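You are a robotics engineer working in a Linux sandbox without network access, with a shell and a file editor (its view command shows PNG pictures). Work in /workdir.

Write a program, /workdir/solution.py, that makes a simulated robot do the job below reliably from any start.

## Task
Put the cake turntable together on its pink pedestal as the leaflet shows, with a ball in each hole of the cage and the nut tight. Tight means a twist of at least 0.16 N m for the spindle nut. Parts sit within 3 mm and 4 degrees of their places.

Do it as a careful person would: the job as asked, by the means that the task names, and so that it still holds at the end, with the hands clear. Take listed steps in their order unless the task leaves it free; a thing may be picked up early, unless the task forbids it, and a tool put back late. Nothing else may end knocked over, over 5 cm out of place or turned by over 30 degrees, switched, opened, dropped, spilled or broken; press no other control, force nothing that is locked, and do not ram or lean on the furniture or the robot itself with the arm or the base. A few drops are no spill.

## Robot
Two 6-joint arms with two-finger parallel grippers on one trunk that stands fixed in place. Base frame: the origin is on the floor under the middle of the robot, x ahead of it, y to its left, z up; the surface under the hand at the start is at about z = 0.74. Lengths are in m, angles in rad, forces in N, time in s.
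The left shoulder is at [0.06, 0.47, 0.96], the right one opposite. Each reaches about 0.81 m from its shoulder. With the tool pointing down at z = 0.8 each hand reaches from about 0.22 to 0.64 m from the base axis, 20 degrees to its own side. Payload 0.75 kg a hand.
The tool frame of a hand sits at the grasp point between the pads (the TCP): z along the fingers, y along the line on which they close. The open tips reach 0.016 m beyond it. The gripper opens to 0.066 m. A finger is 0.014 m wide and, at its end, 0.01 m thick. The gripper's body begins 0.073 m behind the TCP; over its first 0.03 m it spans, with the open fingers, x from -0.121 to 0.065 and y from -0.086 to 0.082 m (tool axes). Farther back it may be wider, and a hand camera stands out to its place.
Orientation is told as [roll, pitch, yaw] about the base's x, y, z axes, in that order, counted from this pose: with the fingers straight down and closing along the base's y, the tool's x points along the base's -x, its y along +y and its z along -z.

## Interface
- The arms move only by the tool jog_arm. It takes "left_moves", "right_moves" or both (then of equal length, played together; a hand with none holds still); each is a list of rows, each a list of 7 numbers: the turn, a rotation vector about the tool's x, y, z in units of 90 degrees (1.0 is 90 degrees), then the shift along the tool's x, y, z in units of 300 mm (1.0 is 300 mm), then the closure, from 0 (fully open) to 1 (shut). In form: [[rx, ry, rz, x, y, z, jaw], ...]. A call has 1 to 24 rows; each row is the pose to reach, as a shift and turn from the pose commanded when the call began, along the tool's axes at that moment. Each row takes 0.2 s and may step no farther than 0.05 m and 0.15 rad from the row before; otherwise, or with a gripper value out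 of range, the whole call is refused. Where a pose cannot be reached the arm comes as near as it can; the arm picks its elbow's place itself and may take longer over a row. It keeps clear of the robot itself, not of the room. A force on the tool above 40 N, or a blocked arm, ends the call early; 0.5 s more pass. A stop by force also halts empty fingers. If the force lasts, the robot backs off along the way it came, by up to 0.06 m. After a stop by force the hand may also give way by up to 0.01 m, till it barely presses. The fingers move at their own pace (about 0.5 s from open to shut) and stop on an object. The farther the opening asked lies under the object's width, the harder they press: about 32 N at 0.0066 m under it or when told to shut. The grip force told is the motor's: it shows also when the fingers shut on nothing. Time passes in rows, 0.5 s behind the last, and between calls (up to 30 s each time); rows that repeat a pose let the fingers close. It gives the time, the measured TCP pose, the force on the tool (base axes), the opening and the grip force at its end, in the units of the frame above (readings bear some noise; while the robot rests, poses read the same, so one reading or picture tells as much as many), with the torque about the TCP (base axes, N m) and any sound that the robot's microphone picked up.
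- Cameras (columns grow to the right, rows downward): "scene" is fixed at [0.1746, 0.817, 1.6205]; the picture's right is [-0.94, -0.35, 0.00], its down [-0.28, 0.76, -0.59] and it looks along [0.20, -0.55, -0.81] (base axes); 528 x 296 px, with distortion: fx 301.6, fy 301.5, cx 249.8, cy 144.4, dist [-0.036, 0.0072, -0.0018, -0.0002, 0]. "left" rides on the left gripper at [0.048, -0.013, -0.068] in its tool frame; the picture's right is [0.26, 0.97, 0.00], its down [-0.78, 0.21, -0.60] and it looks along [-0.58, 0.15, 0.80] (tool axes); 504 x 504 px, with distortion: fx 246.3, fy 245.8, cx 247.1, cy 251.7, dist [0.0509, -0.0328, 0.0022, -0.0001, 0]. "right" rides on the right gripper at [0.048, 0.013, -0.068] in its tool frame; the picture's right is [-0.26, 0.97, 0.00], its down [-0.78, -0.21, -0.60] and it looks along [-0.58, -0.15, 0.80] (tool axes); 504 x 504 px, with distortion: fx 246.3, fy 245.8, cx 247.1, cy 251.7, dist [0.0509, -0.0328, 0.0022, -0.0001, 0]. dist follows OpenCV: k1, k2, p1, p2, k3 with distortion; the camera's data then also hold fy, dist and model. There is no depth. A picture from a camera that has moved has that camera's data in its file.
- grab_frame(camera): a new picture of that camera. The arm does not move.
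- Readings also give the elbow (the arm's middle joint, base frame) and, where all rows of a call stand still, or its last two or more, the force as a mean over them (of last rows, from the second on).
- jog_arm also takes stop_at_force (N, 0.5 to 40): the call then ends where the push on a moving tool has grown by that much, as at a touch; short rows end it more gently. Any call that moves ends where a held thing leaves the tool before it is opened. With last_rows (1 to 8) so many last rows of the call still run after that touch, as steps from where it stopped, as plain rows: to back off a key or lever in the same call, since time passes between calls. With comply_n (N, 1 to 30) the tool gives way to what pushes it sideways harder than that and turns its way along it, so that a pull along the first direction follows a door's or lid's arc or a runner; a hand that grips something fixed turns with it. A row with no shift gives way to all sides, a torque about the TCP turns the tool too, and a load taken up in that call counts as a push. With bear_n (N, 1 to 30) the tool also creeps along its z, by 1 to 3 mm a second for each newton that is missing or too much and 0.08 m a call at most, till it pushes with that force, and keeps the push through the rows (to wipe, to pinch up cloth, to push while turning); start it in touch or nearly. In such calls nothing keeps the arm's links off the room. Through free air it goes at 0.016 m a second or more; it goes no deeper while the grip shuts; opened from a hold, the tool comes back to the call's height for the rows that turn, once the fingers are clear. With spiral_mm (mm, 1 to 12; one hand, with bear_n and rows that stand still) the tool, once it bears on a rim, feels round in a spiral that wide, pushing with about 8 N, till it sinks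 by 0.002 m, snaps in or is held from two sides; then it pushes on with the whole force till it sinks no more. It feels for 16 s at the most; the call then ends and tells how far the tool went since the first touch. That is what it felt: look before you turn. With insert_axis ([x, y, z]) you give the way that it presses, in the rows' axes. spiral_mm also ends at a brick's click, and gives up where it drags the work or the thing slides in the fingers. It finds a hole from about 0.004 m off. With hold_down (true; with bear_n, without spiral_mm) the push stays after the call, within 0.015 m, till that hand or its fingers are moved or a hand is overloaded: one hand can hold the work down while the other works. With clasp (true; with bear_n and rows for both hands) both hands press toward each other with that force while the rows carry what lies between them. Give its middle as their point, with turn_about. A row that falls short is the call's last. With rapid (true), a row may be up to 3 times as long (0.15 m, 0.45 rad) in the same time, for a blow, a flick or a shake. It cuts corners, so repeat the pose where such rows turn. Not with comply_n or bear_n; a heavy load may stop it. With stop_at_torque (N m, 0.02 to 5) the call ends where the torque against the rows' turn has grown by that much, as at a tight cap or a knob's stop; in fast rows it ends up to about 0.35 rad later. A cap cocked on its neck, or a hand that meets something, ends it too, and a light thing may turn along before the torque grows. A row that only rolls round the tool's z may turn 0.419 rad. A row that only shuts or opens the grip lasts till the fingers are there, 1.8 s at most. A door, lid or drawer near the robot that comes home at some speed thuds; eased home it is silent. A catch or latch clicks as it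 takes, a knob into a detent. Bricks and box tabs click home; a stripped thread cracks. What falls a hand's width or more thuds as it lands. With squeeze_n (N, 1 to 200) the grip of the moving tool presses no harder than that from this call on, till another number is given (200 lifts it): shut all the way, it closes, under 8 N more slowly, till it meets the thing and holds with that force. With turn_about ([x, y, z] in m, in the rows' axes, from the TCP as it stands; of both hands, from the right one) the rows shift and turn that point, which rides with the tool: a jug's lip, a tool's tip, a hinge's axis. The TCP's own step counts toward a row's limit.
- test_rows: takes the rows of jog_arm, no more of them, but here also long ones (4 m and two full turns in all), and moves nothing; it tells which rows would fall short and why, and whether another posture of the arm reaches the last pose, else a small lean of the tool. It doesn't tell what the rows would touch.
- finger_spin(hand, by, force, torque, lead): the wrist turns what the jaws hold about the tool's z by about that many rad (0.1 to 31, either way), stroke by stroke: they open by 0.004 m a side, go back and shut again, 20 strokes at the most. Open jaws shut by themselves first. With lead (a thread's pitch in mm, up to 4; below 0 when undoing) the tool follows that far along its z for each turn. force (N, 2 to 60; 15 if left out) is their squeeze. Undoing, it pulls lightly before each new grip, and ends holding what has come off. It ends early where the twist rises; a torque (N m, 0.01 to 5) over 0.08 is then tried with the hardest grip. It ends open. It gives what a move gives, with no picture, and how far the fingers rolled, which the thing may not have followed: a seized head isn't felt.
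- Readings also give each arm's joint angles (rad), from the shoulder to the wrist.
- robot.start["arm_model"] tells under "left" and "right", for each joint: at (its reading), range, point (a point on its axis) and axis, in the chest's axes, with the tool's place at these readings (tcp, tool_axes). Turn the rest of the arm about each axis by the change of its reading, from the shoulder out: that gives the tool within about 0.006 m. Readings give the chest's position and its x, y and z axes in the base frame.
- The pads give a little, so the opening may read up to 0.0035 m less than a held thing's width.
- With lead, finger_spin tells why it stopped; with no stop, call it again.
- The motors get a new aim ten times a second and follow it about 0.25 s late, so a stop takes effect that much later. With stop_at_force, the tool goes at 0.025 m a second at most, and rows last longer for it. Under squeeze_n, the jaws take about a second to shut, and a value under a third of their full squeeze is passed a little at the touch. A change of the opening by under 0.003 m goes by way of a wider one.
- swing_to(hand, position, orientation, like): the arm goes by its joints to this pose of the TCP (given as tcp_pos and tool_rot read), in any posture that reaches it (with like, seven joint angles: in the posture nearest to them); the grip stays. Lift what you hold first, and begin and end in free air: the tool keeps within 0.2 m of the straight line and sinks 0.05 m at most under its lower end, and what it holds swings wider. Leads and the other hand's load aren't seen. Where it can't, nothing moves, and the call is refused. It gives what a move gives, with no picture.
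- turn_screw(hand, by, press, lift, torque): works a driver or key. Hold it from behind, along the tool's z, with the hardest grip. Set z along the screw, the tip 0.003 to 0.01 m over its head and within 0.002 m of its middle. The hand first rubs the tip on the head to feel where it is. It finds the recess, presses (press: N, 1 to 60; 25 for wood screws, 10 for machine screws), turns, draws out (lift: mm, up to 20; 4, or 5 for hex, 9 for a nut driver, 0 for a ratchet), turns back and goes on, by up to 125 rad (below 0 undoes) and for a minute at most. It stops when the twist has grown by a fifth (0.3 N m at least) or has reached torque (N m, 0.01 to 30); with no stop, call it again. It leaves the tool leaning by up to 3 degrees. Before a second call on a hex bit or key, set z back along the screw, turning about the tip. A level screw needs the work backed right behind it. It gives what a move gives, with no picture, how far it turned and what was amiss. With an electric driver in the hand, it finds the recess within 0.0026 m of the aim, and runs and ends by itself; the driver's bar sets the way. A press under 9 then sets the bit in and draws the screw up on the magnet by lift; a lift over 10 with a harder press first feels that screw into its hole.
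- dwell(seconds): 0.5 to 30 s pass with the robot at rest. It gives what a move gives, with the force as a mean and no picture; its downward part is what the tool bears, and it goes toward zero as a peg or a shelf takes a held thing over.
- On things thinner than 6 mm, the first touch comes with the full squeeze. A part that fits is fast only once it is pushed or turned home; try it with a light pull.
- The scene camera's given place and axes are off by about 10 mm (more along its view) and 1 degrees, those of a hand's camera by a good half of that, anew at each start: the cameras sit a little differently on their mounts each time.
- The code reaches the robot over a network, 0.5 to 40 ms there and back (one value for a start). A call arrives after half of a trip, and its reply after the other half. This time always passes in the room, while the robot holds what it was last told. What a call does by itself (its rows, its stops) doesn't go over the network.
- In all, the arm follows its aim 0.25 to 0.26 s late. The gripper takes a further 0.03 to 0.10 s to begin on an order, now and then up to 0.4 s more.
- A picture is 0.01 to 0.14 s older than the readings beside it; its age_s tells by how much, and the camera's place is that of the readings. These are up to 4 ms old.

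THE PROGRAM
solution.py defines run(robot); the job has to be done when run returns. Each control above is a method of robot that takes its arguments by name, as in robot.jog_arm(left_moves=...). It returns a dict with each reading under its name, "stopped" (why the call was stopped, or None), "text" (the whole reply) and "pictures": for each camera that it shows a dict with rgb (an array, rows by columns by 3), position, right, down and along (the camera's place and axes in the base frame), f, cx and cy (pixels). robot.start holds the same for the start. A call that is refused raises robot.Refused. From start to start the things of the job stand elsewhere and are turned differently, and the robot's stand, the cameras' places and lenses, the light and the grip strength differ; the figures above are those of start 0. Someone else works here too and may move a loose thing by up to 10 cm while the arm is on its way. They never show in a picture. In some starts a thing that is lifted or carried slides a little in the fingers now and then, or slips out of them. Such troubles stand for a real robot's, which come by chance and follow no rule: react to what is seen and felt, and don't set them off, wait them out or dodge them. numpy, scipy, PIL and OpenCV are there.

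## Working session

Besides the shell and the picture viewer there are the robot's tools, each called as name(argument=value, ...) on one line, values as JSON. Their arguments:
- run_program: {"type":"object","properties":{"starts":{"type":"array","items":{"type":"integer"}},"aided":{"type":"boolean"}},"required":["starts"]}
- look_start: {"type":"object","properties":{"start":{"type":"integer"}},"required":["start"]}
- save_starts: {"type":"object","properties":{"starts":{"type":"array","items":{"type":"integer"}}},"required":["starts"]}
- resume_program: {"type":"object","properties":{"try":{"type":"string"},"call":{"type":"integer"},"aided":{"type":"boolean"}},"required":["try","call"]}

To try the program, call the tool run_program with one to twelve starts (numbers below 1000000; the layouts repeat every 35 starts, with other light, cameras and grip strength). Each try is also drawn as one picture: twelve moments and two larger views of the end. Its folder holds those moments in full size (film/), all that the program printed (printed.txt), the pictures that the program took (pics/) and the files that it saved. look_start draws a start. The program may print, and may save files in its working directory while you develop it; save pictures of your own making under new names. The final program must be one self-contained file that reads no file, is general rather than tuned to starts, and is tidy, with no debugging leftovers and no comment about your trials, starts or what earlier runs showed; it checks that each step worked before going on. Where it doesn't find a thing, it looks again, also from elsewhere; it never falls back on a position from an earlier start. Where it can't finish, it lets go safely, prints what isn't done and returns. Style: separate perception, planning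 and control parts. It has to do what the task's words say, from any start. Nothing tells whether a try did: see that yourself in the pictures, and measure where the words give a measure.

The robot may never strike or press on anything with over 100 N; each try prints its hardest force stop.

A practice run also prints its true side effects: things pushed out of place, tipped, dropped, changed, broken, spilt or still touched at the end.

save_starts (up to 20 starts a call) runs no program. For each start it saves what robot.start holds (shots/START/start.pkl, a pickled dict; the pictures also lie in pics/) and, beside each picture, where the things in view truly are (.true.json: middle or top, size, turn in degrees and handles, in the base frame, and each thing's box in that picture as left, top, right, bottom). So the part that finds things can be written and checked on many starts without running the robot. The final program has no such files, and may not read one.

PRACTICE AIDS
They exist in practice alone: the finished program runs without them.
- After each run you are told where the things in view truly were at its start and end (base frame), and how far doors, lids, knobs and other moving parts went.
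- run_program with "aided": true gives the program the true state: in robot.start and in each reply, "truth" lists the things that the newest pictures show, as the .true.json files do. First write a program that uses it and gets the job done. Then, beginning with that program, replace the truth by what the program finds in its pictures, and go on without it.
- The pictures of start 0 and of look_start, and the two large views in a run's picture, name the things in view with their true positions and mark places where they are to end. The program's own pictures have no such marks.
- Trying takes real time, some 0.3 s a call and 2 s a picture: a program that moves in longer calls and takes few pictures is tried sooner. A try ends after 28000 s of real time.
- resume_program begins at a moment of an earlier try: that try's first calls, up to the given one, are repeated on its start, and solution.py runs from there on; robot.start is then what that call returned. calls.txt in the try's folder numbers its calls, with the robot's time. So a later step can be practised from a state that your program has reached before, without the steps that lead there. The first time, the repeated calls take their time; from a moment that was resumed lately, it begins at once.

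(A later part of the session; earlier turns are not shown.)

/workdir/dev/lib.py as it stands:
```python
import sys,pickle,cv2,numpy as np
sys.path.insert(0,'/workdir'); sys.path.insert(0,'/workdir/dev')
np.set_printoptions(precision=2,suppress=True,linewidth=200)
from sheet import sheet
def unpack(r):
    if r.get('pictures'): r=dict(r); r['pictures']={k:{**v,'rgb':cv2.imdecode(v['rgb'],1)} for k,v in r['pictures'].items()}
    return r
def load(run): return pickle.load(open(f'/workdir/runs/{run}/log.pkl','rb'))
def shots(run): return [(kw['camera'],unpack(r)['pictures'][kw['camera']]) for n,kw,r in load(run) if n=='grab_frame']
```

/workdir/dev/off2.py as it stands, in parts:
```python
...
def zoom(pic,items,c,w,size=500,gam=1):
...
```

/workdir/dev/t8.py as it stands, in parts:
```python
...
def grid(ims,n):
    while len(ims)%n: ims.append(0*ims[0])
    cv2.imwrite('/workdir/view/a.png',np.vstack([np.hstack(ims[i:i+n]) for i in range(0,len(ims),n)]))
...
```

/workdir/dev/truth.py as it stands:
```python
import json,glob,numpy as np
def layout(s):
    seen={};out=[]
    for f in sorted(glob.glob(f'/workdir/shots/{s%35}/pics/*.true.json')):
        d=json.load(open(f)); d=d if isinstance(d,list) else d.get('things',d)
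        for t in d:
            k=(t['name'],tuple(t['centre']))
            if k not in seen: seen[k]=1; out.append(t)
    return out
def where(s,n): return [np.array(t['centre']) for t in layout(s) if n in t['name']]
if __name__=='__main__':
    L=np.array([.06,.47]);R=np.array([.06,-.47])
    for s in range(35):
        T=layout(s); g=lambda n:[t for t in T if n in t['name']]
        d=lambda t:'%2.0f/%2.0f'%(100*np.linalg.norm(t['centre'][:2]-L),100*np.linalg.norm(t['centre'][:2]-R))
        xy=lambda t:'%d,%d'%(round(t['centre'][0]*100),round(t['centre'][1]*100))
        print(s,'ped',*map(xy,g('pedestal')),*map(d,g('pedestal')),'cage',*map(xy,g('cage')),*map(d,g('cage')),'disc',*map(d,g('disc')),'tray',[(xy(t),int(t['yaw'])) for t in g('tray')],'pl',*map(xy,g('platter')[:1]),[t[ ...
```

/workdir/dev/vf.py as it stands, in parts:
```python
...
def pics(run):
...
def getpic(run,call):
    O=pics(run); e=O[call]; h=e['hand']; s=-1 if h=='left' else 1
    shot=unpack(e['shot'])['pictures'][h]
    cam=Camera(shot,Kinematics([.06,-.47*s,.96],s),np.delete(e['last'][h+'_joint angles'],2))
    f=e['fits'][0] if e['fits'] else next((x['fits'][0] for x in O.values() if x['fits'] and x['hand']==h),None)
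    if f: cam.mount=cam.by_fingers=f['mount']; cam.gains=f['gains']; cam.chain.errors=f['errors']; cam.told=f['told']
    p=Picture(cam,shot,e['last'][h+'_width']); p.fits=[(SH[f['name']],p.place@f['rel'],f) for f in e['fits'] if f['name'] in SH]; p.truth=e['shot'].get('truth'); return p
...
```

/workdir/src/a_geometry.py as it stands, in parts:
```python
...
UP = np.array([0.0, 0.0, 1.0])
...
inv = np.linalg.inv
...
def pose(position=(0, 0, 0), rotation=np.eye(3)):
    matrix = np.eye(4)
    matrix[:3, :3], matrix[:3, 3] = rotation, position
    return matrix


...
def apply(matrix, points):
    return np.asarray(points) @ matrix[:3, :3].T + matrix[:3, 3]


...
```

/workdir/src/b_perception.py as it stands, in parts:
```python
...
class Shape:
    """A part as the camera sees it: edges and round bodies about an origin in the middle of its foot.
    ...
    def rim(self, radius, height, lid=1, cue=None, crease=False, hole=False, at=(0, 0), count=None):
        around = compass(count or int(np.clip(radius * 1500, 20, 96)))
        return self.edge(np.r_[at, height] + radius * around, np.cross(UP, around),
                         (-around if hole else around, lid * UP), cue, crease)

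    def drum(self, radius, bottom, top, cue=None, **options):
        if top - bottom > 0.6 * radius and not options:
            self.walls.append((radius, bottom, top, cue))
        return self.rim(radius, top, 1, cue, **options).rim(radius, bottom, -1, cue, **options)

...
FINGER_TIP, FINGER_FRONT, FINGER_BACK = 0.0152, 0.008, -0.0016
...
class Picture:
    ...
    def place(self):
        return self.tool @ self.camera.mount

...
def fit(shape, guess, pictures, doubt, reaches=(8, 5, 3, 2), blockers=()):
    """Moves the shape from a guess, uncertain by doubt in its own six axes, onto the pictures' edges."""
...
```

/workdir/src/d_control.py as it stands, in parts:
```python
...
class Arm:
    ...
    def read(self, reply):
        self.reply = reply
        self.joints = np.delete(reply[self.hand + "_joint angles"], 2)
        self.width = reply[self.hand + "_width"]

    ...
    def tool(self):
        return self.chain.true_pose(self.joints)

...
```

```bash
cd /workdir; ls runs; ls runs/020*; ls runs/020*/pics; cat runs/020*/dev.txt | tail -40; cat dev/off2.py dev/t8.py
```

```text
003_start2
004_start0
005_start0
006_start0
006_start31
007_start0
007_start21
007_start5
008_start0
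009_start0
010_start0
010_start5
011_start0
011_start17
011_start2
011_start27
011_start31
011_start6
012_start0
012_start2
012_start31
012_start5
013_start0
014_start13
014_start15
014_start27
014_start28
014_start7
014_start9
015_start0
016_start0
017_start0
018_start0
019_start0
020_start0
calls.txt
ck11.pkl
ck12.pkl
dev.txt
film
film.png
log.pkl
pics
printed.txt
solution.py
401_left.json
401_left.png
405_left.json
405_left.png
409_left.json
409_left.png
413_left.json
413_left.png
415_left.json
415_left.png
417_left.json
417_left.png
419_left.json
419_left.png
421_left.json
421_left.png
424_left.json
424_left.png
426_left.json
426_left.png
427_right.json
427_right.png
428_scene.json
428_scene.png
430_left.json
430_left.png
432_left.json
432_left.png
435_right.json
435_right.png
353 STEP 11
355   l jaw 0.05 w 50.0 0.1 
356   l move [508.5, 567.6, 966.6] lean 0.00 miss [-1.3, -1.4, -0.0] w 50.0 
357   fit platter [508.5, 567.2, 768.2] moved [0.0, -0.4, 0.6] tilt [0.0, -0.3] 0.897 52
357 [-882.6, 796.5, 1778.9, 1260.3, 1342.6, 2141.6] -0.0
358   l move [507.3, 566.2, 1016.6] lean 0.01 miss [-1.6, 0.2, -0.6] w 50.0 
362   l move [414.9, 682.1, 835.3] lean 1.17 miss [0.4, 0.2, -0.8] w 50.0 
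363   l move [414.9, 682.1, 805.3] lean 1.17 miss [0.3, 1.0, 0.7] w 50.0 
364   l move [414.9, 682.1, 795.3] lean 1.17 miss [0.8, 0.8, 1.2] w 50.0 
366   l move [446.5, 643.3, 795.3] lean 1.17 miss [-0.8, -0.7, -2.0] w 50.0 
368   l jaw 0 w 23.6 32.2 
370   l move [446.7, 643.0, 816.5] lean 1.27 miss [2.1, -1.3, 5.4] w 15.3 
371 [3.7, -6.9, 1.3, 11.0, 11.6, 0.2] [0.5, -1.0, -1.3]
372   l move [447.0, 642.6, 838.3] lean 1.42 miss [-0.0, -5.9, -3.2] w 13.9 
373 [10.4, 5.7, 5.3, -3.2, -1.0, -4.0] [-3.6, -8.8, 2.6]
374   l move [447.1, 642.5, 870.2] lean 1.57 miss [-0.1, -3.8, -4.1] w 13.9 
375 [6.3, 5.6, 3.3, -6.2, -5.9, 6.8] [2.6, 0.3, -11.0]
376   l move [447.1, 642.5, 900.2] lean 1.57 miss [-1.8, 1.2, -2.0] w 13.9 
377 [-5.7, 2.2, 4.3, -2.1, -2.2, 2.8]
379 [-230.4, 634.4, 2009.0, 1197.2, 1805.2, 2017.2]
380   l move [369.1, 354.8, 902.0] lean 1.57 miss [12.7, 20.8, 4.0] w 13.9 
382   l move [369.1, 354.8, 892.0] lean 1.57 miss [13.6, 23.4, 5.8] w 13.8 
385   r move [340.0, -100.0, 900.0] lean 0.60 miss [0.5, -2.1, 0.4] w 34.4 
386 cpu 0.705
from lib import *
import time,importlib,glob
from truth import layout,where
exec(''.join(open(f).read() for f in sorted(glob.glob('/workdir/src/[abc]_*.py'))))
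def setup(run):
    L=load(run); st=unpack(L[0][2]); cams={}; P=[]
    for h,s in(('left',-1),('right',1)):
        cams[h]=Camera(st['pictures'][h],Kinematics([.06,-.47*s,.96],s),np.delete(st[h+'_joint angles'],2))
    last=st
    for n,kw,r in L[1:]:
        if n=='note': continue
        if n=='grab_frame': h=kw['camera']; p=Picture(cams[h],unpack(r)['pictures'][h],last[h+'_width']); p.hand=h; p.truth=r.get('truth'); P.append(p)
        elif 'time' in r: last=r
    return cams,P
def draw(pic,items,im=None,sc=1):
    if im is None: im=cv2.resize(pic.raw[:,:,::-1],None,fx=sc,fy=sc,interpolation=cv2.INTER_CUBIC).copy()
    for shape,place,col in items:
        rel=inv(pic.place)@place; eye=inv(rel)[:3,3]
        for X,_,sh,_ in shape.outline(eye):
            for u in pic.camera.project(apply(rel,X[sh&(bool(shape.sphere)|~shape.hides(X,eye))])):
                if abs(u).max()<900: cv2.circle(im,tuple(np.int32(((u+.5)*sc-.5)*8)),6,col,-1,cv2.LINE_AA,3)
    return im
def setup_old(run):
    L=[e for e in pickle.load(open(f'/workdir/runs/{run}/log.pkl','rb')) if e['pic']]; cams={}; P=[]
    for e in L:
        (h,sh),=e['pic'].items(); s=-1 if h=='left' else 1
        if h not in cams: cams[h]=Camera(sh,Kinematics([.06,-.47*s,.96],s),np.delete(e['r'][h+'_joint angles'],2))
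        p=Picture(cams[h],sh,e['r'][h+'_width']); p.hand=h; P.append(p)
    return cams,P
def zoom(pic,items,c,w,size=500,gam=1):
    sc=size/w; M=np.array([[sc,0,size/2-c[0]*sc],[0,sc,size/2-c[1]*sc]])
    im=cv2.warpAffine(np.uint8(255*(pic.raw[:,:,::-1]/255.)**gam),M,(size,size),flags=cv2.INTER_CUBIC)
    for shape,place,col in items:
        rel=inv(pic.place)@place; eye=inv(rel)[:3,3]
        for X,_,sh,_ in shape.outline(eye):
            for u in pic.camera.project(apply(rel,X[sh&(bool(shape.sphere)|~shape.hides(X,eye))])):
                if abs(u).max()<900: cv2.circle(im,tuple(np.int32((u*sc+M[:,2])*8)),8,col,-1,cv2.LINE_AA,3)
    return im
def px(pic,X): return pic.camera.project(apply(inv(pic.place),X))
def calibrated(s):
    cal,pl=pickle.load(open('/tmp/cal.pkl','rb'))[s]; cams,P=setup(f'011_start{s}')
    for h,c in cams.items(): c.chain.errors,c.mount,c.gains=cal[h]; c.by_fingers=c.mount
    A=np.array([where(s,n)[0][:2] for n in pl]); B=np.array([v[:2] for v in pl.values()]); a,b=A-A.mean(0),B-B.mean(0)
    th=np.arctan2((a[:,0]*b[:,1]-a[:,1]*b[:,0]).sum(),(a*b).sum()); R=rot_z(th); G=pose(np.r_[B.mean(0),0]-R@np.r_[A.mean(0),0],R)
    return cams,P,pl,G
from vf import *
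RUNS=[f'014_start{s}' for s in (7,27,15,9,13,28)]
def items(name):
    out=[]
    for r in RUNS:
        for c,e in pics(r).items():
            if e['fits'] and e['fits'][0]['name']==name: p=getpic(r,c); p.tag=f'{r[9:]}:{c}'; out.append(p)
    return out
def grid(ims,n):
    while len(ims)%n: ims.append(0*ims[0])
    cv2.imwrite('/workdir/view/a.png',np.vstack([np.hstack(ims[i:i+n]) for i in range(0,len(ims),n)]))
def crop(p,place,shape,its,size=130,k=2.0,g=.8):
    X=place[:3,3]+shape.height/2*UP; c=px(p,X); w=2*k*max(shape.radius,shape.height/3)*250/apply(inv(p.place),X)[2]
    im=zoom(p,its,c,w,size,g); cv2.putText(im,p.tag,(2,10),0,.35,(0,255,255)); return im
if __name__=='__main__':
    P=items('ball'); ims=[]
    for p in P: ims.append(crop(p,p.fits[0][1],BALL,[],115))
    grid(ims,12)
```

```bash
cd /workdir/dev; export OMP_NUM_THREADS=1 OPENBLAS_NUM_THREADS=1; python3 - <<'E'
import cv2,numpy as np,glob
fs=['413_left','415_left','417_left','419_left','421_left','424_left','426_left','430_left','435_right']
ims=[cv2.imread(f'/workdir/runs/020_start0/pics/{f}.png') for f in fs]
ims=[cv2.resize(i,(440,440)) for i in ims]
for i,f in zip(ims,fs): cv2.putText(i,f,(4,14),0,.5,(0,255,255))
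cv2.imwrite('/workdir/view/a.png',np.vstack([np.hstack(ims[i:i+3]) for i in (0,3,6)]))
E
cat /workdir/runs/020_start0/printed.txt | tail -20; cat truth.py; python3 - <<'E'
import json
d=json.load(open('/workdir/shots/0/pics/000_scene.true.json'))
print(json.dumps(d)[:2500])
E
```

```text
ck 11 353; end 386
import json,glob,numpy as np
def layout(s):
    seen={};out=[]
    for f in sorted(glob.glob(f'/workdir/shots/{s%35}/pics/*.true.json')):
        d=json.load(open(f)); d=d if isinstance(d,list) else d.get('things',d)
        for t in d:
            k=(t['name'],tuple(t['centre']))
            if k not in seen: seen[k]=1; out.append(t)
    return out
def where(s,n): return [np.array(t['centre']) for t in layout(s) if n in t['name']]
if __name__=='__main__':
    L=np.array([.06,.47]);R=np.array([.06,-.47])
    for s in range(35):
        T=layout(s); g=lambda n:[t for t in T if n in t['name']]
        d=lambda t:'%2.0f/%2.0f'%(100*np.linalg.norm(t['centre'][:2]-L),100*np.linalg.norm(t['centre'][:2]-R))
        xy=lambda t:'%d,%d'%(round(t['centre'][0]*100),round(t['centre'][1]*100))
        print(s,'ped',*map(xy,g('pedestal')),*map(d,g('pedestal')),'cage',*map(xy,g('cage')),*map(d,g('cage')),'disc',*map(d,g('disc')),'tray',[(xy(t),int(t['yaw'])) for t in g('tray')],'pl',*map(xy,g('platter')[:1]),[t['centre'][2] for t in g('platter')[:1]],'lf',[(xy(t),int(t['yaw'])) for t in g('leaflet')],'b',*map(d,g('steel')))
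{"time_s": 0.0, "things": [{"name": "turntable pedestal", "centre": [0.339, 0.259, 0.794], "size": [0.17, 0.17, 0.109], "yaw": 121.0, "tilt": 0, "foot_top_z": [0.74, 0.849], "box": [243, 134, 291, 179]}, {"name": "brass bush", "centre": [0.279, 0.496, 0.761], "size": [0.018, 0.018, 0.041], "yaw": -35.0, "tilt": 0, "foot_top_z": [0.74, 0.781], "box": [259, 216, 265, 227]}, {"name": "ball cage", "centre": [0.38, 0.01, 0.753], "size": [0.128, 0.128, 0.018], "yaw": -90.0, "tilt": 0, "foot_top_z": [0.744, 0.761], "box": [260, 93, 293, 118]}, {"name": "steel ball", "centre": [0.403, -0.073, 0.753], "size": [0.019, 0.019, 0.019], "yaw": -52.0, "tilt": 27, "foot_top_z": [0.739, 0.768]}, {"name": "steel ball", "centre": [0.54, 0.161, 0.749], "size": [0.019, 0.019, 0.019], "yaw": -116.0, "tilt": 0, "foot_top_z": [0.74, 0.759]}, {"name": "steel ball", "centre": [0.445, 0.112, 0.749], "size": [0.019, 0.019, 0.019], "yaw": 119.0, "tilt": 0, "foot_top_z": [0.74, 0.759]}, {"name": "steel ball", "centre": [0.425, -0.061, 0.753], "size": [0.019, 0.019, 0.019], "yaw": -113.0, "tilt": 26, "foot_top_z": [0.739, 0.768]}, {"name": "steel ball", "centre": [0.57, -0.13, 0.753], "size": [0.019, 0.019, 0.019], "yaw": -156.0, "tilt": 0, "foot_top_z": [0.744, 0.763]}, {"name": "steel ball", "centre": [0.386, -0.168, 0.753], "size": [0.019, 0.019, 0.019], "yaw": -80.0, "tilt": 0, "foot_top_z": [0.744, 0.763]}, {"name": "bearing disc", "centre": [0.54, 0.01, 0.754], "size": [0.128, 0.128, 0.021], "yaw": -90.0, "tilt": 0, "foot_top_z": [0.744, 0.765], "box": [223, 84, 255, 107]}, {"name": "turntable platter", "centre": [0.505, 0.565, 0.789], "size": [0.22, 0.22, 0.039], "yaw": -90.0, "tilt": 0, "foot_top_z": [0.77, 0.809], "box": [141, 178, 219, 251]}, {"name": "spindle nut", "centre": [0.338, 0.494,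 0.75], "size": [0.028, 0.028, 0.013], "yaw": -76.0, "tilt": 0, "foot_top_z": [0.744, 0.757], "box": [238, 211, 248, 221]}, {"name": "bearing tray", "centre": [0.46, -0.045, 0.746], "size": [0.28, 0.34, 0.012], "yaw": -90.0, "tilt": 0, "foot_top_z": [0.74, 0.752], "box": [212, 63, 310, 127]}, {"name": "turntable leaflet", "centre": [0.742, 0.26, 0.873], "size": [0.42, 0.193, 0.265], "yaw": -90.0, "tilt": 0, "foot_top_z": [0.74, 1.005], "box": [88, 33, 212, 181]}]}
```

View /workdir/view/a.png

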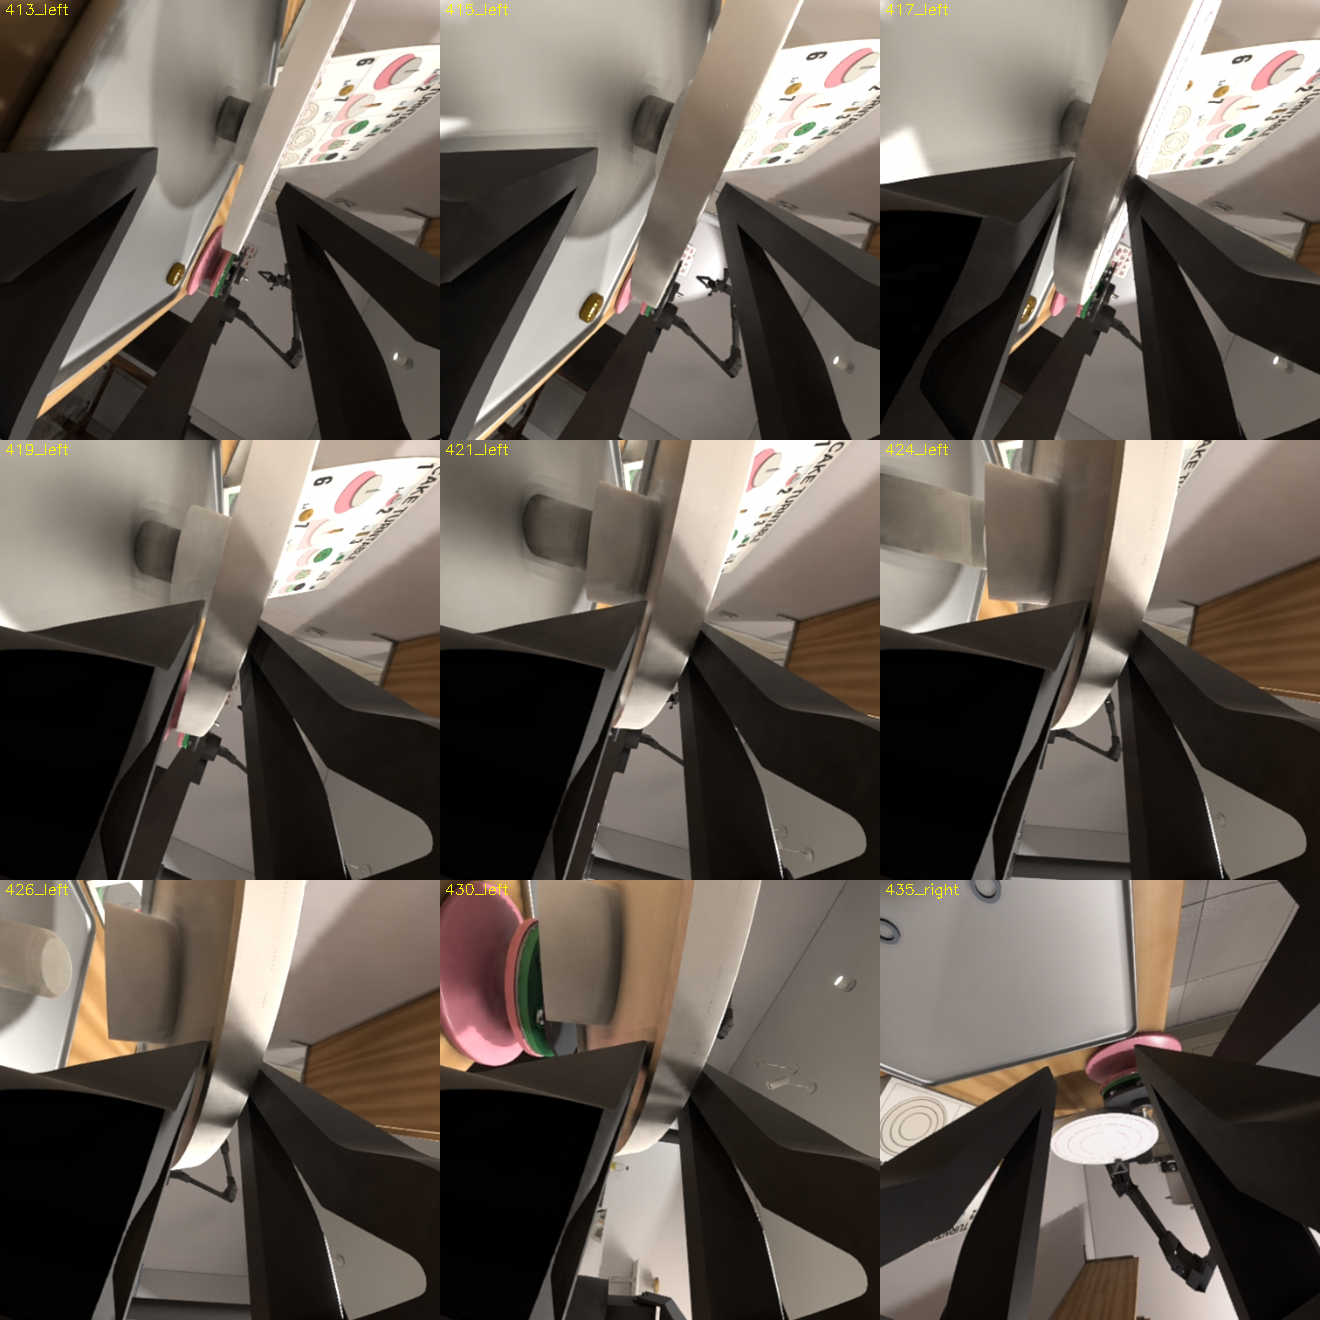

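```bash
cd /workdir/dev; export OMP_NUM_THREADS=1 OPENBLAS_NUM_THREADS=1; cat > t17.py <<'E'
from t8 import *
run='020_start0'
O=pics(run); print(list(O))
def held0(depth=.028,dip=0):
    u=np.array([1.,0,0]); z=u*np.cos(dip)-UP*np.sin(dip); y=UP*np.cos(dip)+u*np.sin(dip)
    return inv(pose(0.032*UP-0.11*u+(depth-FINGER_TIP)*z,np.c_[np.cross(y,z),y,z]))
S=Shape('p',[(0.026, 0, 0.025), (0.11, 0.025, 0.039)]).rim(.11,.039,crease=True,count=200).rim(.11,.025,-1,crease=True,count=200).rim(.026,0,-1,crease=True)
S.walls.append((.026,0,.025,None))
ims=[]
for c in [c for c in O if O[c]['hand']=='left'][2:]:
    p=getpic(run,c); print(c,p.tool[:3,3].round(4),p.width)
    g=p.tool@held0() if p.width<.02 else pose([.5085,.5672,.7682])
    f=fit(S,g,[p],[.005,.005,.005,.1,.1,1e-4],(25,16,8,5,3,2,2))
    h=inv(p.tool)@f.place
    print('   ',f.place[:3,3].round(4),'tilt',f.place[:3,2].round(3),'inhand',h[:3,3].round(4),h[:3,2].round(3),round(f.share,2),f.count)
    im=zoom(p,[(S,g,(0,0,255)),(S,f.place,(0,255,0))],(252,252),504,440,.8); cv2.putText(im,str(c),(4,14),0,.5,(0,255,255)); ims.append(im)
grid(ims[:9],3)
E
python3 t17.py
```

```text
[357, 361, 365, 367, 369, 371, 373, 375, 377, 378, 379, 381, 383, 386]
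365 [0.41 0.68 0.8 ] 0.05
    [0.51 0.57 0.77] tilt [ 0.03 -0.    1.  ] inhand [-0.    0.03  0.14] [ 0.03  0.93 -0.37] 0.62 142
367 [0.45 0.64 0.79] 0.05
    [0.5  0.57 0.76] tilt [ 0.03 -0.02  1.  ] inhand [-0.    0.01  0.1 ] [ 0.01  0.93 -0.36] 0.67 60
369 [0.45 0.65 0.8 ] 0.0236
    [0.51 0.57 0.77] tilt [0.01 0.01 1.  ] inhand [-0.01  0.01  0.1 ] [ 0.02  0.93 -0.38] 0.79 127
371 [0.45 0.64 0.82] 0.0153
    [0.51 0.58 0.77] tilt [ 0.15 -0.17  0.97] inhand [ 0.01 -0.03  0.1 ] [ 0.02  1.   -0.06] 0.51 45
373 [0.45 0.64 0.83] 0.0139
    [0.51 0.57 0.79] tilt [ 0.08 -0.09  0.99] inhand [ 0.01 -0.03  0.1 ] [ 0.    1.   -0.03] 0.42 51
375 [0.45 0.64 0.87] 0.0139
    [0.51 0.56 0.84] tilt [-0.01  0.07  1.  ] inhand [-0.   -0.02  0.1 ] [ 0.02  1.   -0.07] 0.27 49
377 [0.45 0.64 0.9 ] 0.0139
    [0.52 0.57 0.88] tilt [-0.03  0.08  1.  ] inhand [ 0.01 -0.02  0.11] [ 0.02  1.   -0.08] 0.33 67
381 [0.38 0.38 0.91] 0.0139
    [0.37 0.28 0.88] tilt [-0.06  0.1   0.99] inhand [ 0.   -0.02  0.1 ] [-0.04  1.   -0.08] 0.21 24
383 [0.38 0.38 0.9 ] 0.0138
    [0.37 0.28 0.88] tilt [0.01 0.09 1.  ] inhand [ 0.   -0.02  0.1 ] [ 0.01  1.   -0.08] 0.27 52
```

View /workdir/view/a.png

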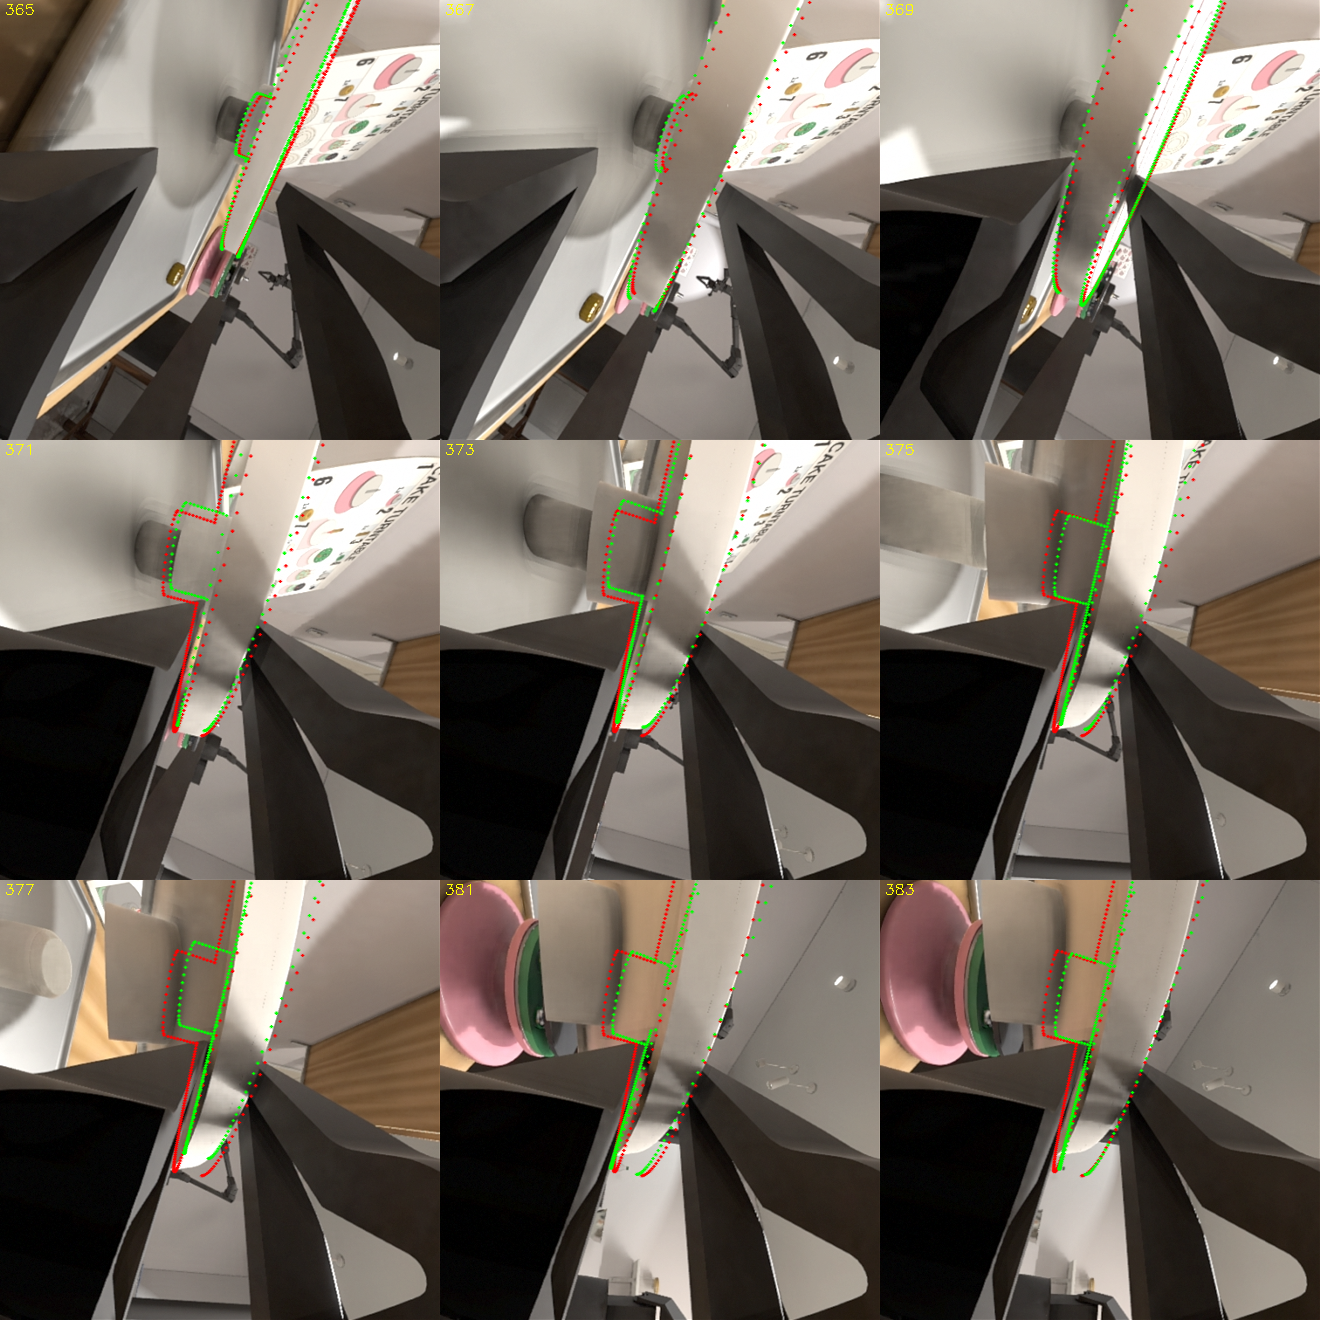

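```bash
cd /workdir/dev; export OMP_NUM_THREADS=1 OPENBLAS_NUM_THREADS=1; cat > t17.py <<'E'
from t8 import *
run='020_start0'
O=pics(run)
def held0(depth=.028,dip=0):
    u=np.array([1.,0,0]); z=u*np.cos(dip)-UP*np.sin(dip); y=UP*np.cos(dip)+u*np.sin(dip)
    return inv(pose(0.032*UP-0.11*u+(depth-FINGER_TIP)*z,np.c_[np.cross(y,z),y,z]))
S=Shape('p',[(0.026, 0, 0.025), (0.11, 0.034, 0.039)]).rim(.11,.039,crease=True,count=200).rim(.11,.025,-1,crease=True,count=200).rim(.026,0,-1,crease=True)
S.walls.append((.026,0,.025,None))
np.set_printoptions(precision=4,suppress=True)
ims=[]
for c in [371,373,375,377,381,383]:
    p=getpic(run,c); print(c,p.tool[:3,3].round(4),p.width)
    F=[fit(S,p.tool@held0(d,-t),[p],[.005,.005,.005,.06,.06,1e-4],(12,8,5,3,2,2)) for t in np.arange(0,.5,.06) for d in(.024,.03)]
    f=max(F,key=lambda f:f.count)
    h=inv(p.tool)@f.place
    print('   ',f.place[:3,3].round(4),'tilt',f.place[:3,2].round(3),'inhand',h[:3,3].round(4),h[:3,2].round(3),round(f.share,2),f.count,'rim',apply(h,[-.11,0,.032]),sorted(g.count for g in F)[-6:])
    im=zoom(p,[(S,f.place,(0,255,0))],(252,252),504,600,.8); cv2.putText(im,str(c),(4,14),0,.5,(0,255,255)); ims.append(im)
grid(ims[1:5],2)
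E
python3 t17.py
```

```text
371 [0.4491 0.6425 0.8213] 0.0153
    [0.5072 0.5802 0.7652] tilt [ 0.174 -0.174  0.969] inhand [ 0.0051 -0.0299  0.0974] [ 0.033  0.999 -0.038] 0.43 69 rim [ 0.0061 -0.0021 -0.0137] [39, 40, 41, 54, 60, 69]
373 [0.4469 0.6379 0.8346] 0.0139
    [0.4945 0.5719 0.7696] tilt [ 0.187 -0.28   0.942] inhand [-0.0037 -0.0521  0.0901] [-0.031  0.981  0.19 ] 0.52 56 rim [-0.0047  0.0002 -0.0118] [47, 47, 48, 49, 53, 56]
375 [0.4472 0.6397 0.8653] 0.0139
    [0.499  0.5787 0.7977] tilt [ 0.231 -0.265  0.936] inhand [ 0.003  -0.0671  0.0804] [0.001 0.938 0.346] 0.65 67 rim [ 0.003   0.001  -0.0117] [54, 54, 57, 60, 67, 67]
377 [0.4455 0.6441 0.8981] 0.0139
    [0.4986 0.5838 0.8309] tilt [ 0.225 -0.265  0.937] inhand [ 0.0029 -0.0671  0.0804] [-0.     0.938  0.347] 0.64 66 rim [ 0.0029  0.001  -0.0117] [54, 57, 58, 58, 66, 66]
381 [0.3822 0.3762 0.9053] 0.0139
    [0.375  0.293  0.8351] tilt [-0.067 -0.378  0.924] inhand [ 0.0052 -0.0706  0.083 ] [0.034 0.922 0.385] 0.53 67 rim [ 0.0064  0.0013 -0.0062] [41, 44, 46, 46, 53, 67]
383 [0.3831 0.3786 0.8972] 0.0138
    [0.3745 0.2938 0.8293] tilt [-0.052 -0.361  0.931] inhand [ 0.0053 -0.069   0.0843] [0.028 0.927 0.374] 0.5 65 rim [ 0.0062  0.0018 -0.0057] [38, 39, 45, 46, 56, 65]
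```

View /workdir/view/a.png

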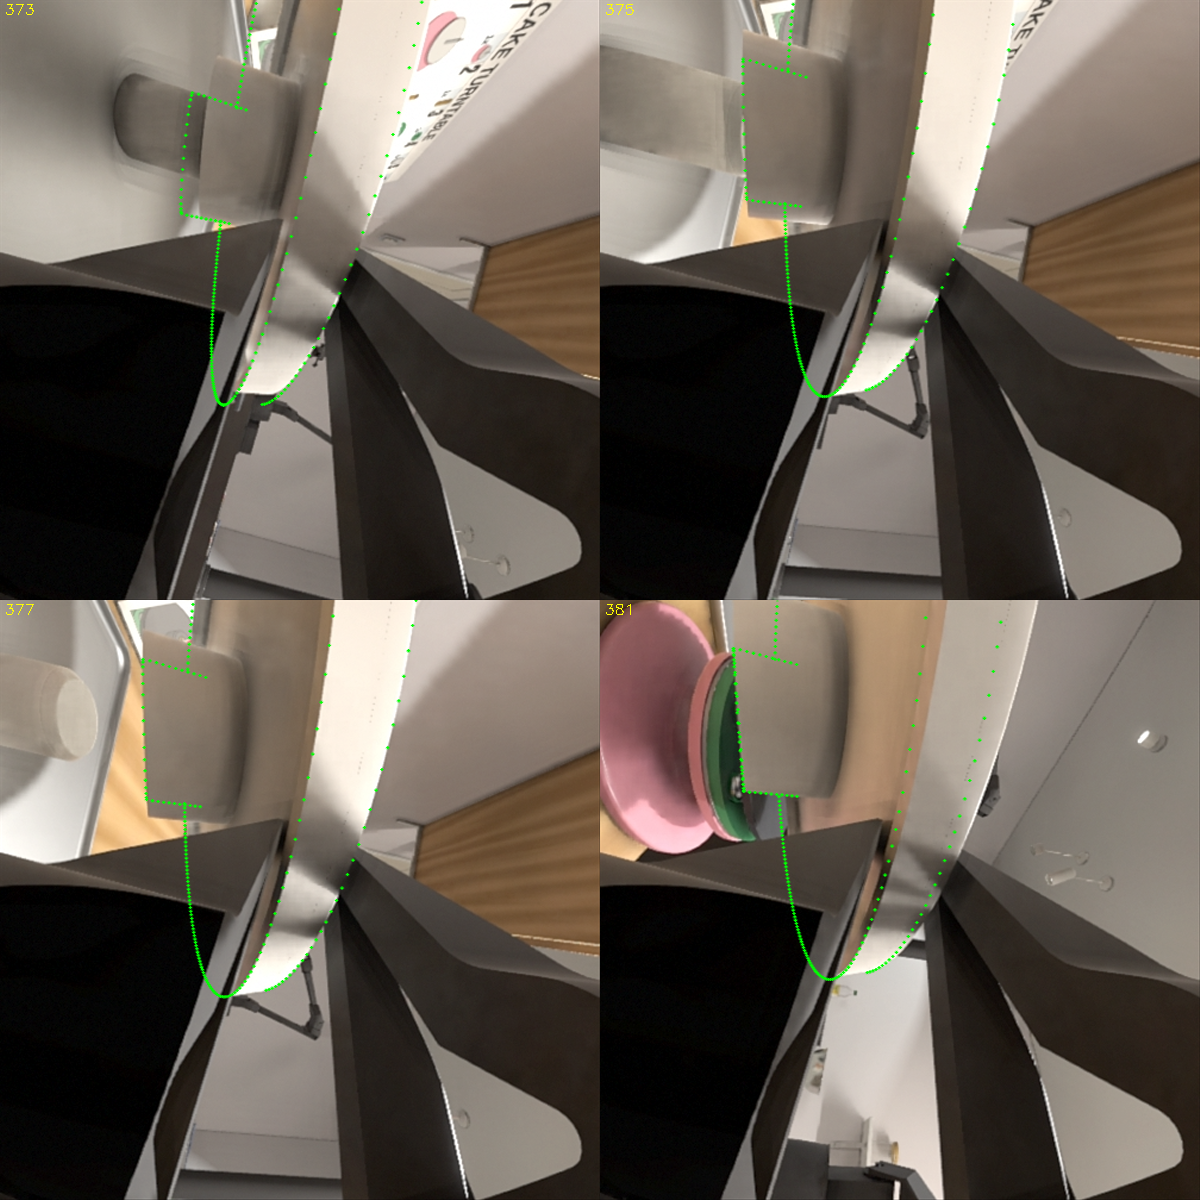

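```bash
cd /workdir/dev; export OMP_NUM_THREADS=1 OPENBLAS_NUM_THREADS=1; cat > t18.py <<'E'
exec(open('t17.py').read().split('ims=[]')[0])
def mk(r,zb=.025):
    S=Shape('p',[(r, 0, 0.034), (0.11, 0.034, 0.039)]).rim(.11,.039,crease=True,count=300).rim(.11,zb,-1,crease=True,count=300).rim(r,0,-1,crease=True)
    S.walls.append((r,0,.025,None)); return S
ims=[]
for c in [365,373,375,377,381]:
    p=getpic(run,c); best=None
    for r in np.arange(.025,.036,.001):
        S=mk(r)
        G=[p.tool@held0(.028,-t) for t in (.2,.28,.35)] if c>365 else [pose([.5085,.5672,.7682])]
        f=max([fit(S,g,[p],[.005,.005,.005,.06,.06,1e-4],(12,8,5,3,2,2)) for g in G],key=lambda f:f.count)
        print(c,round(r,3),f.count,end='; ')
        if best is None or f.count>best[0].count: best=(f,S)
    f,S=best; h=inv(p.tool)@f.place
    print('\n   ',f.place[:3,3].round(4),'tilt',f.place[:3,2].round(3),'inhand',h[:3,3].round(4),h[:3,2].round(3),round(f.share,2),f.count,'rim',apply(h,[-.11,0,.032]))
    im=zoom(p,[(S,f.place,(0,255,0))],(252,180),380,600,.8); cv2.putText(im,str(c),(4,14),0,.5,(0,255,255)); ims.append(im)
grid([ims[0]]+ims[2:5],2)
E
python3 t18.py
```

```text
365 0.025 213; 365 0.026 247; 365 0.027 268; 365 0.028 255; 365 0.029 257; 365 0.03 256; 365 0.031 256; 365 0.032 266; 365 0.033 238; 365 0.034 247; 365 0.035 275; 
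    [0.5077 0.5651 0.767 ] tilt [0.007 0.01  1.   ] inhand [-0.004   0.0327  0.1497] [ 0.015  0.92  -0.393] 0.77 275 rim [-0.0884  0.0358  0.0723]
373 0.025 65; 373 0.026 69; 373 0.027 70; 373 0.028 69; 373 0.029 69; 373 0.03 70; 373 0.031 75; 373 0.032 74; 373 0.033 76; 373 0.034 69; 373 0.035 75; 
    [0.4992 0.5778 0.7695] tilt [ 0.208 -0.267  0.941] inhand [ 0.0037 -0.0524  0.0884] [-0.006  0.981  0.193] 0.59 76 rim [ 0.0035  0.0002 -0.0133]
375 0.025 94; 375 0.026 95; 375 0.027 97; 375 0.028 99; 375 0.029 102; 375 0.03 98; 375 0.031 104; 375 0.032 108; 375 0.033 103; 375 0.034 112; 375 0.035 112; 
    [0.4995 0.5789 0.798 ] tilt [ 0.233 -0.26   0.937] inhand [ 0.0035 -0.0668  0.0806] [0.005 0.939 0.343] 0.87 112 rim [ 0.0037  0.001  -0.0118]
377 0.025 94; 377 0.026 94; 377 0.027 95; 377 0.028 99; 377 0.029 100; 377 0.03 101; 377 0.031 101; 377 0.032 103; 377 0.033 115; 377 0.034 115; 377 0.035 111; 
    [0.4987 0.5836 0.8311] tilt [ 0.223 -0.264  0.938] inhand [ 0.0029 -0.0669  0.0806] [-0.     0.939  0.344] 0.88 115 rim [ 0.0029  0.001  -0.0117]
381 0.025 47; 381 0.026 53; 381 0.027 53; 381 0.028 45; 381 0.029 43; 381 0.03 42; 381 0.031 51; 381 0.032 46; 381 0.033 40; 381 0.034 51; 381 0.035 63; 
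    [0.3738 0.2939 0.8352] tilt [-0.076 -0.371  0.925] inhand [ 0.0039 -0.0704  0.0823] [0.024 0.924 0.381] 0.4 63 rim [ 0.0047  0.0011 -0.0072]
```

View /workdir/view/a.png

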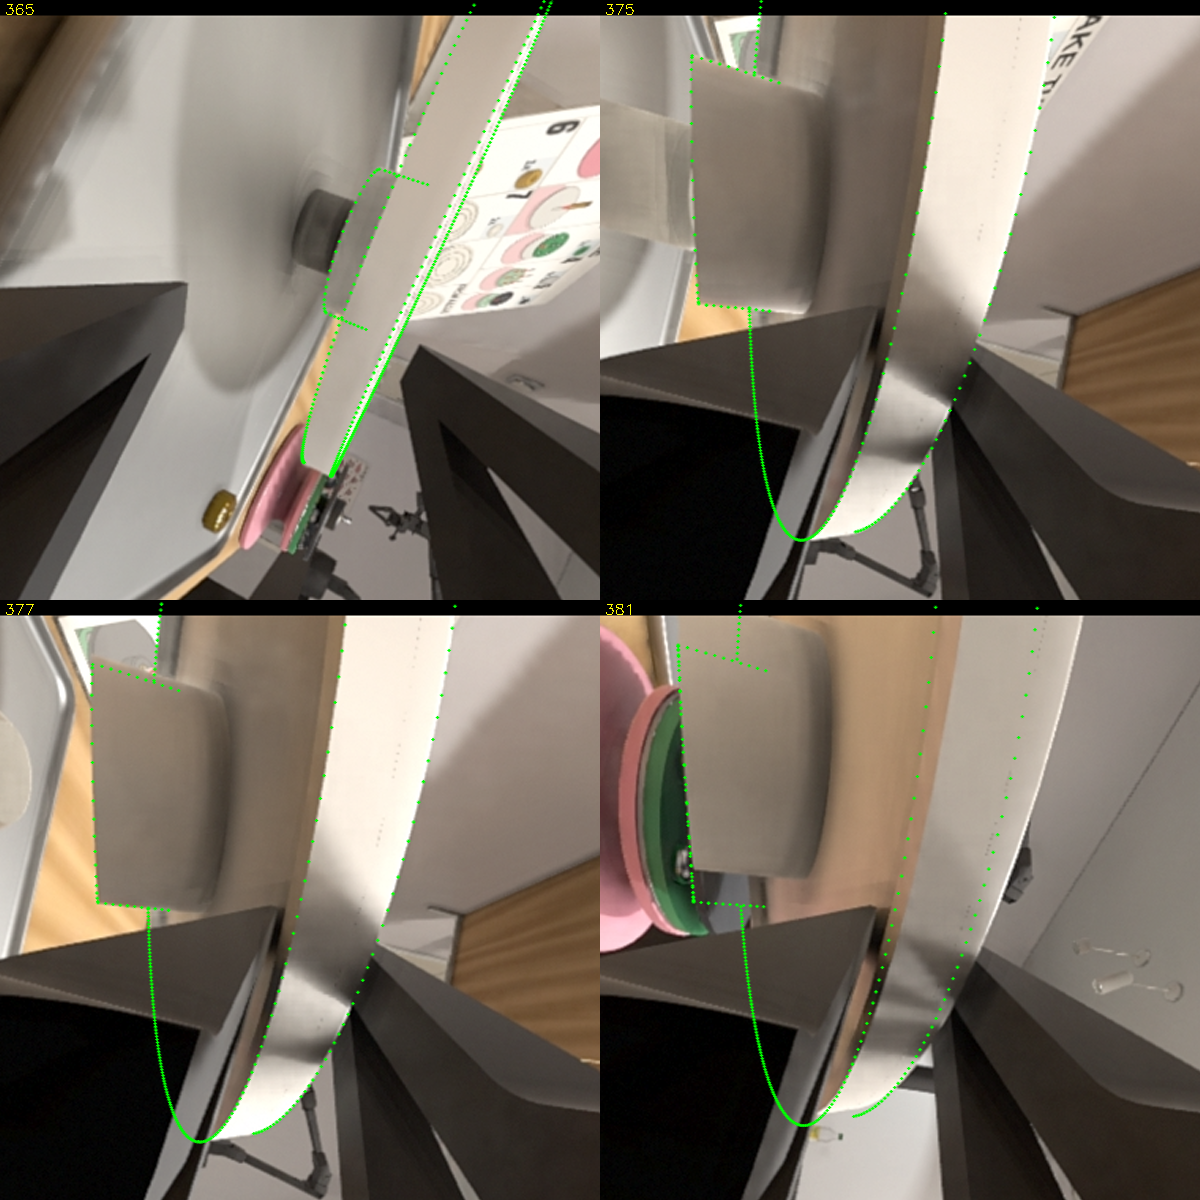

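```bash
cd /workdir/dev; export OMP_NUM_THREADS=1 OPENBLAS_NUM_THREADS=1; cat > t19.py <<'E'
exec(open('t17.py').read().split('ims=[]')[0])
ims=[]
for c in (373,375,377):
    p=getpic(run,c); 
    S=Shape('post',[(.018,0,.06)]).drum(.018,0,.06)
    im=zoom(p,[(S,pose([.5085,.5672,.744]),(0,255,0))],(90 if c>373 else 140,100),200,440,.9); ims.append(im)
for s in (2,7,27):
    im=cv2.imread(f'/workdir/shots/{s}/pics/000_scene.png'); t=[t for t in layout(s) if 'platter' in t['name']][0]
    print(s,[(t['name'],t['centre'],t['size'],t['yaw']) for t in layout(s) if 'platter' in t['name']])
    b=[t['box'] for t in json.load(open(f'/workdir/shots/{s}/pics/000_scene.true.json'))['things'] if t['name']=='turntable platter'][0]
    c=((b[0]+b[2])/2,(b[1]+b[3])/2); sc=440/170
    ims.append(cv2.warpAffine(im,np.array([[sc,0,220-c[0]*sc],[0,sc,220-c[1]*sc]]),(440,440),flags=cv2.INTER_CUBIC))
grid(ims,3)
print([(t['name'],t['centre'],t['size'],t['yaw']) for t in layout(0) if 'platter' in t['name']])
E
sed -i '1i import json' t19.py; python3 t19.py
```

```text
2 [('turntable platter', [0.417, 0.724, 0.763], [0.22, 0.22, 0.039], -107.0)]
7 [('turntable platter', [0.411, 0.505, 0.763], [0.22, 0.22, 0.039], 164.0), ('platter tray', [0.505, 0.421, 0.772], [0.28, 0.34, 0.064], -92.0)]
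27 [('turntable platter', [0.406, 0.772, 0.763], [0.22, 0.22, 0.039], 170.0)]
[('turntable platter', [0.505, 0.565, 0.789], [0.22, 0.22, 0.039], -90.0)]
```

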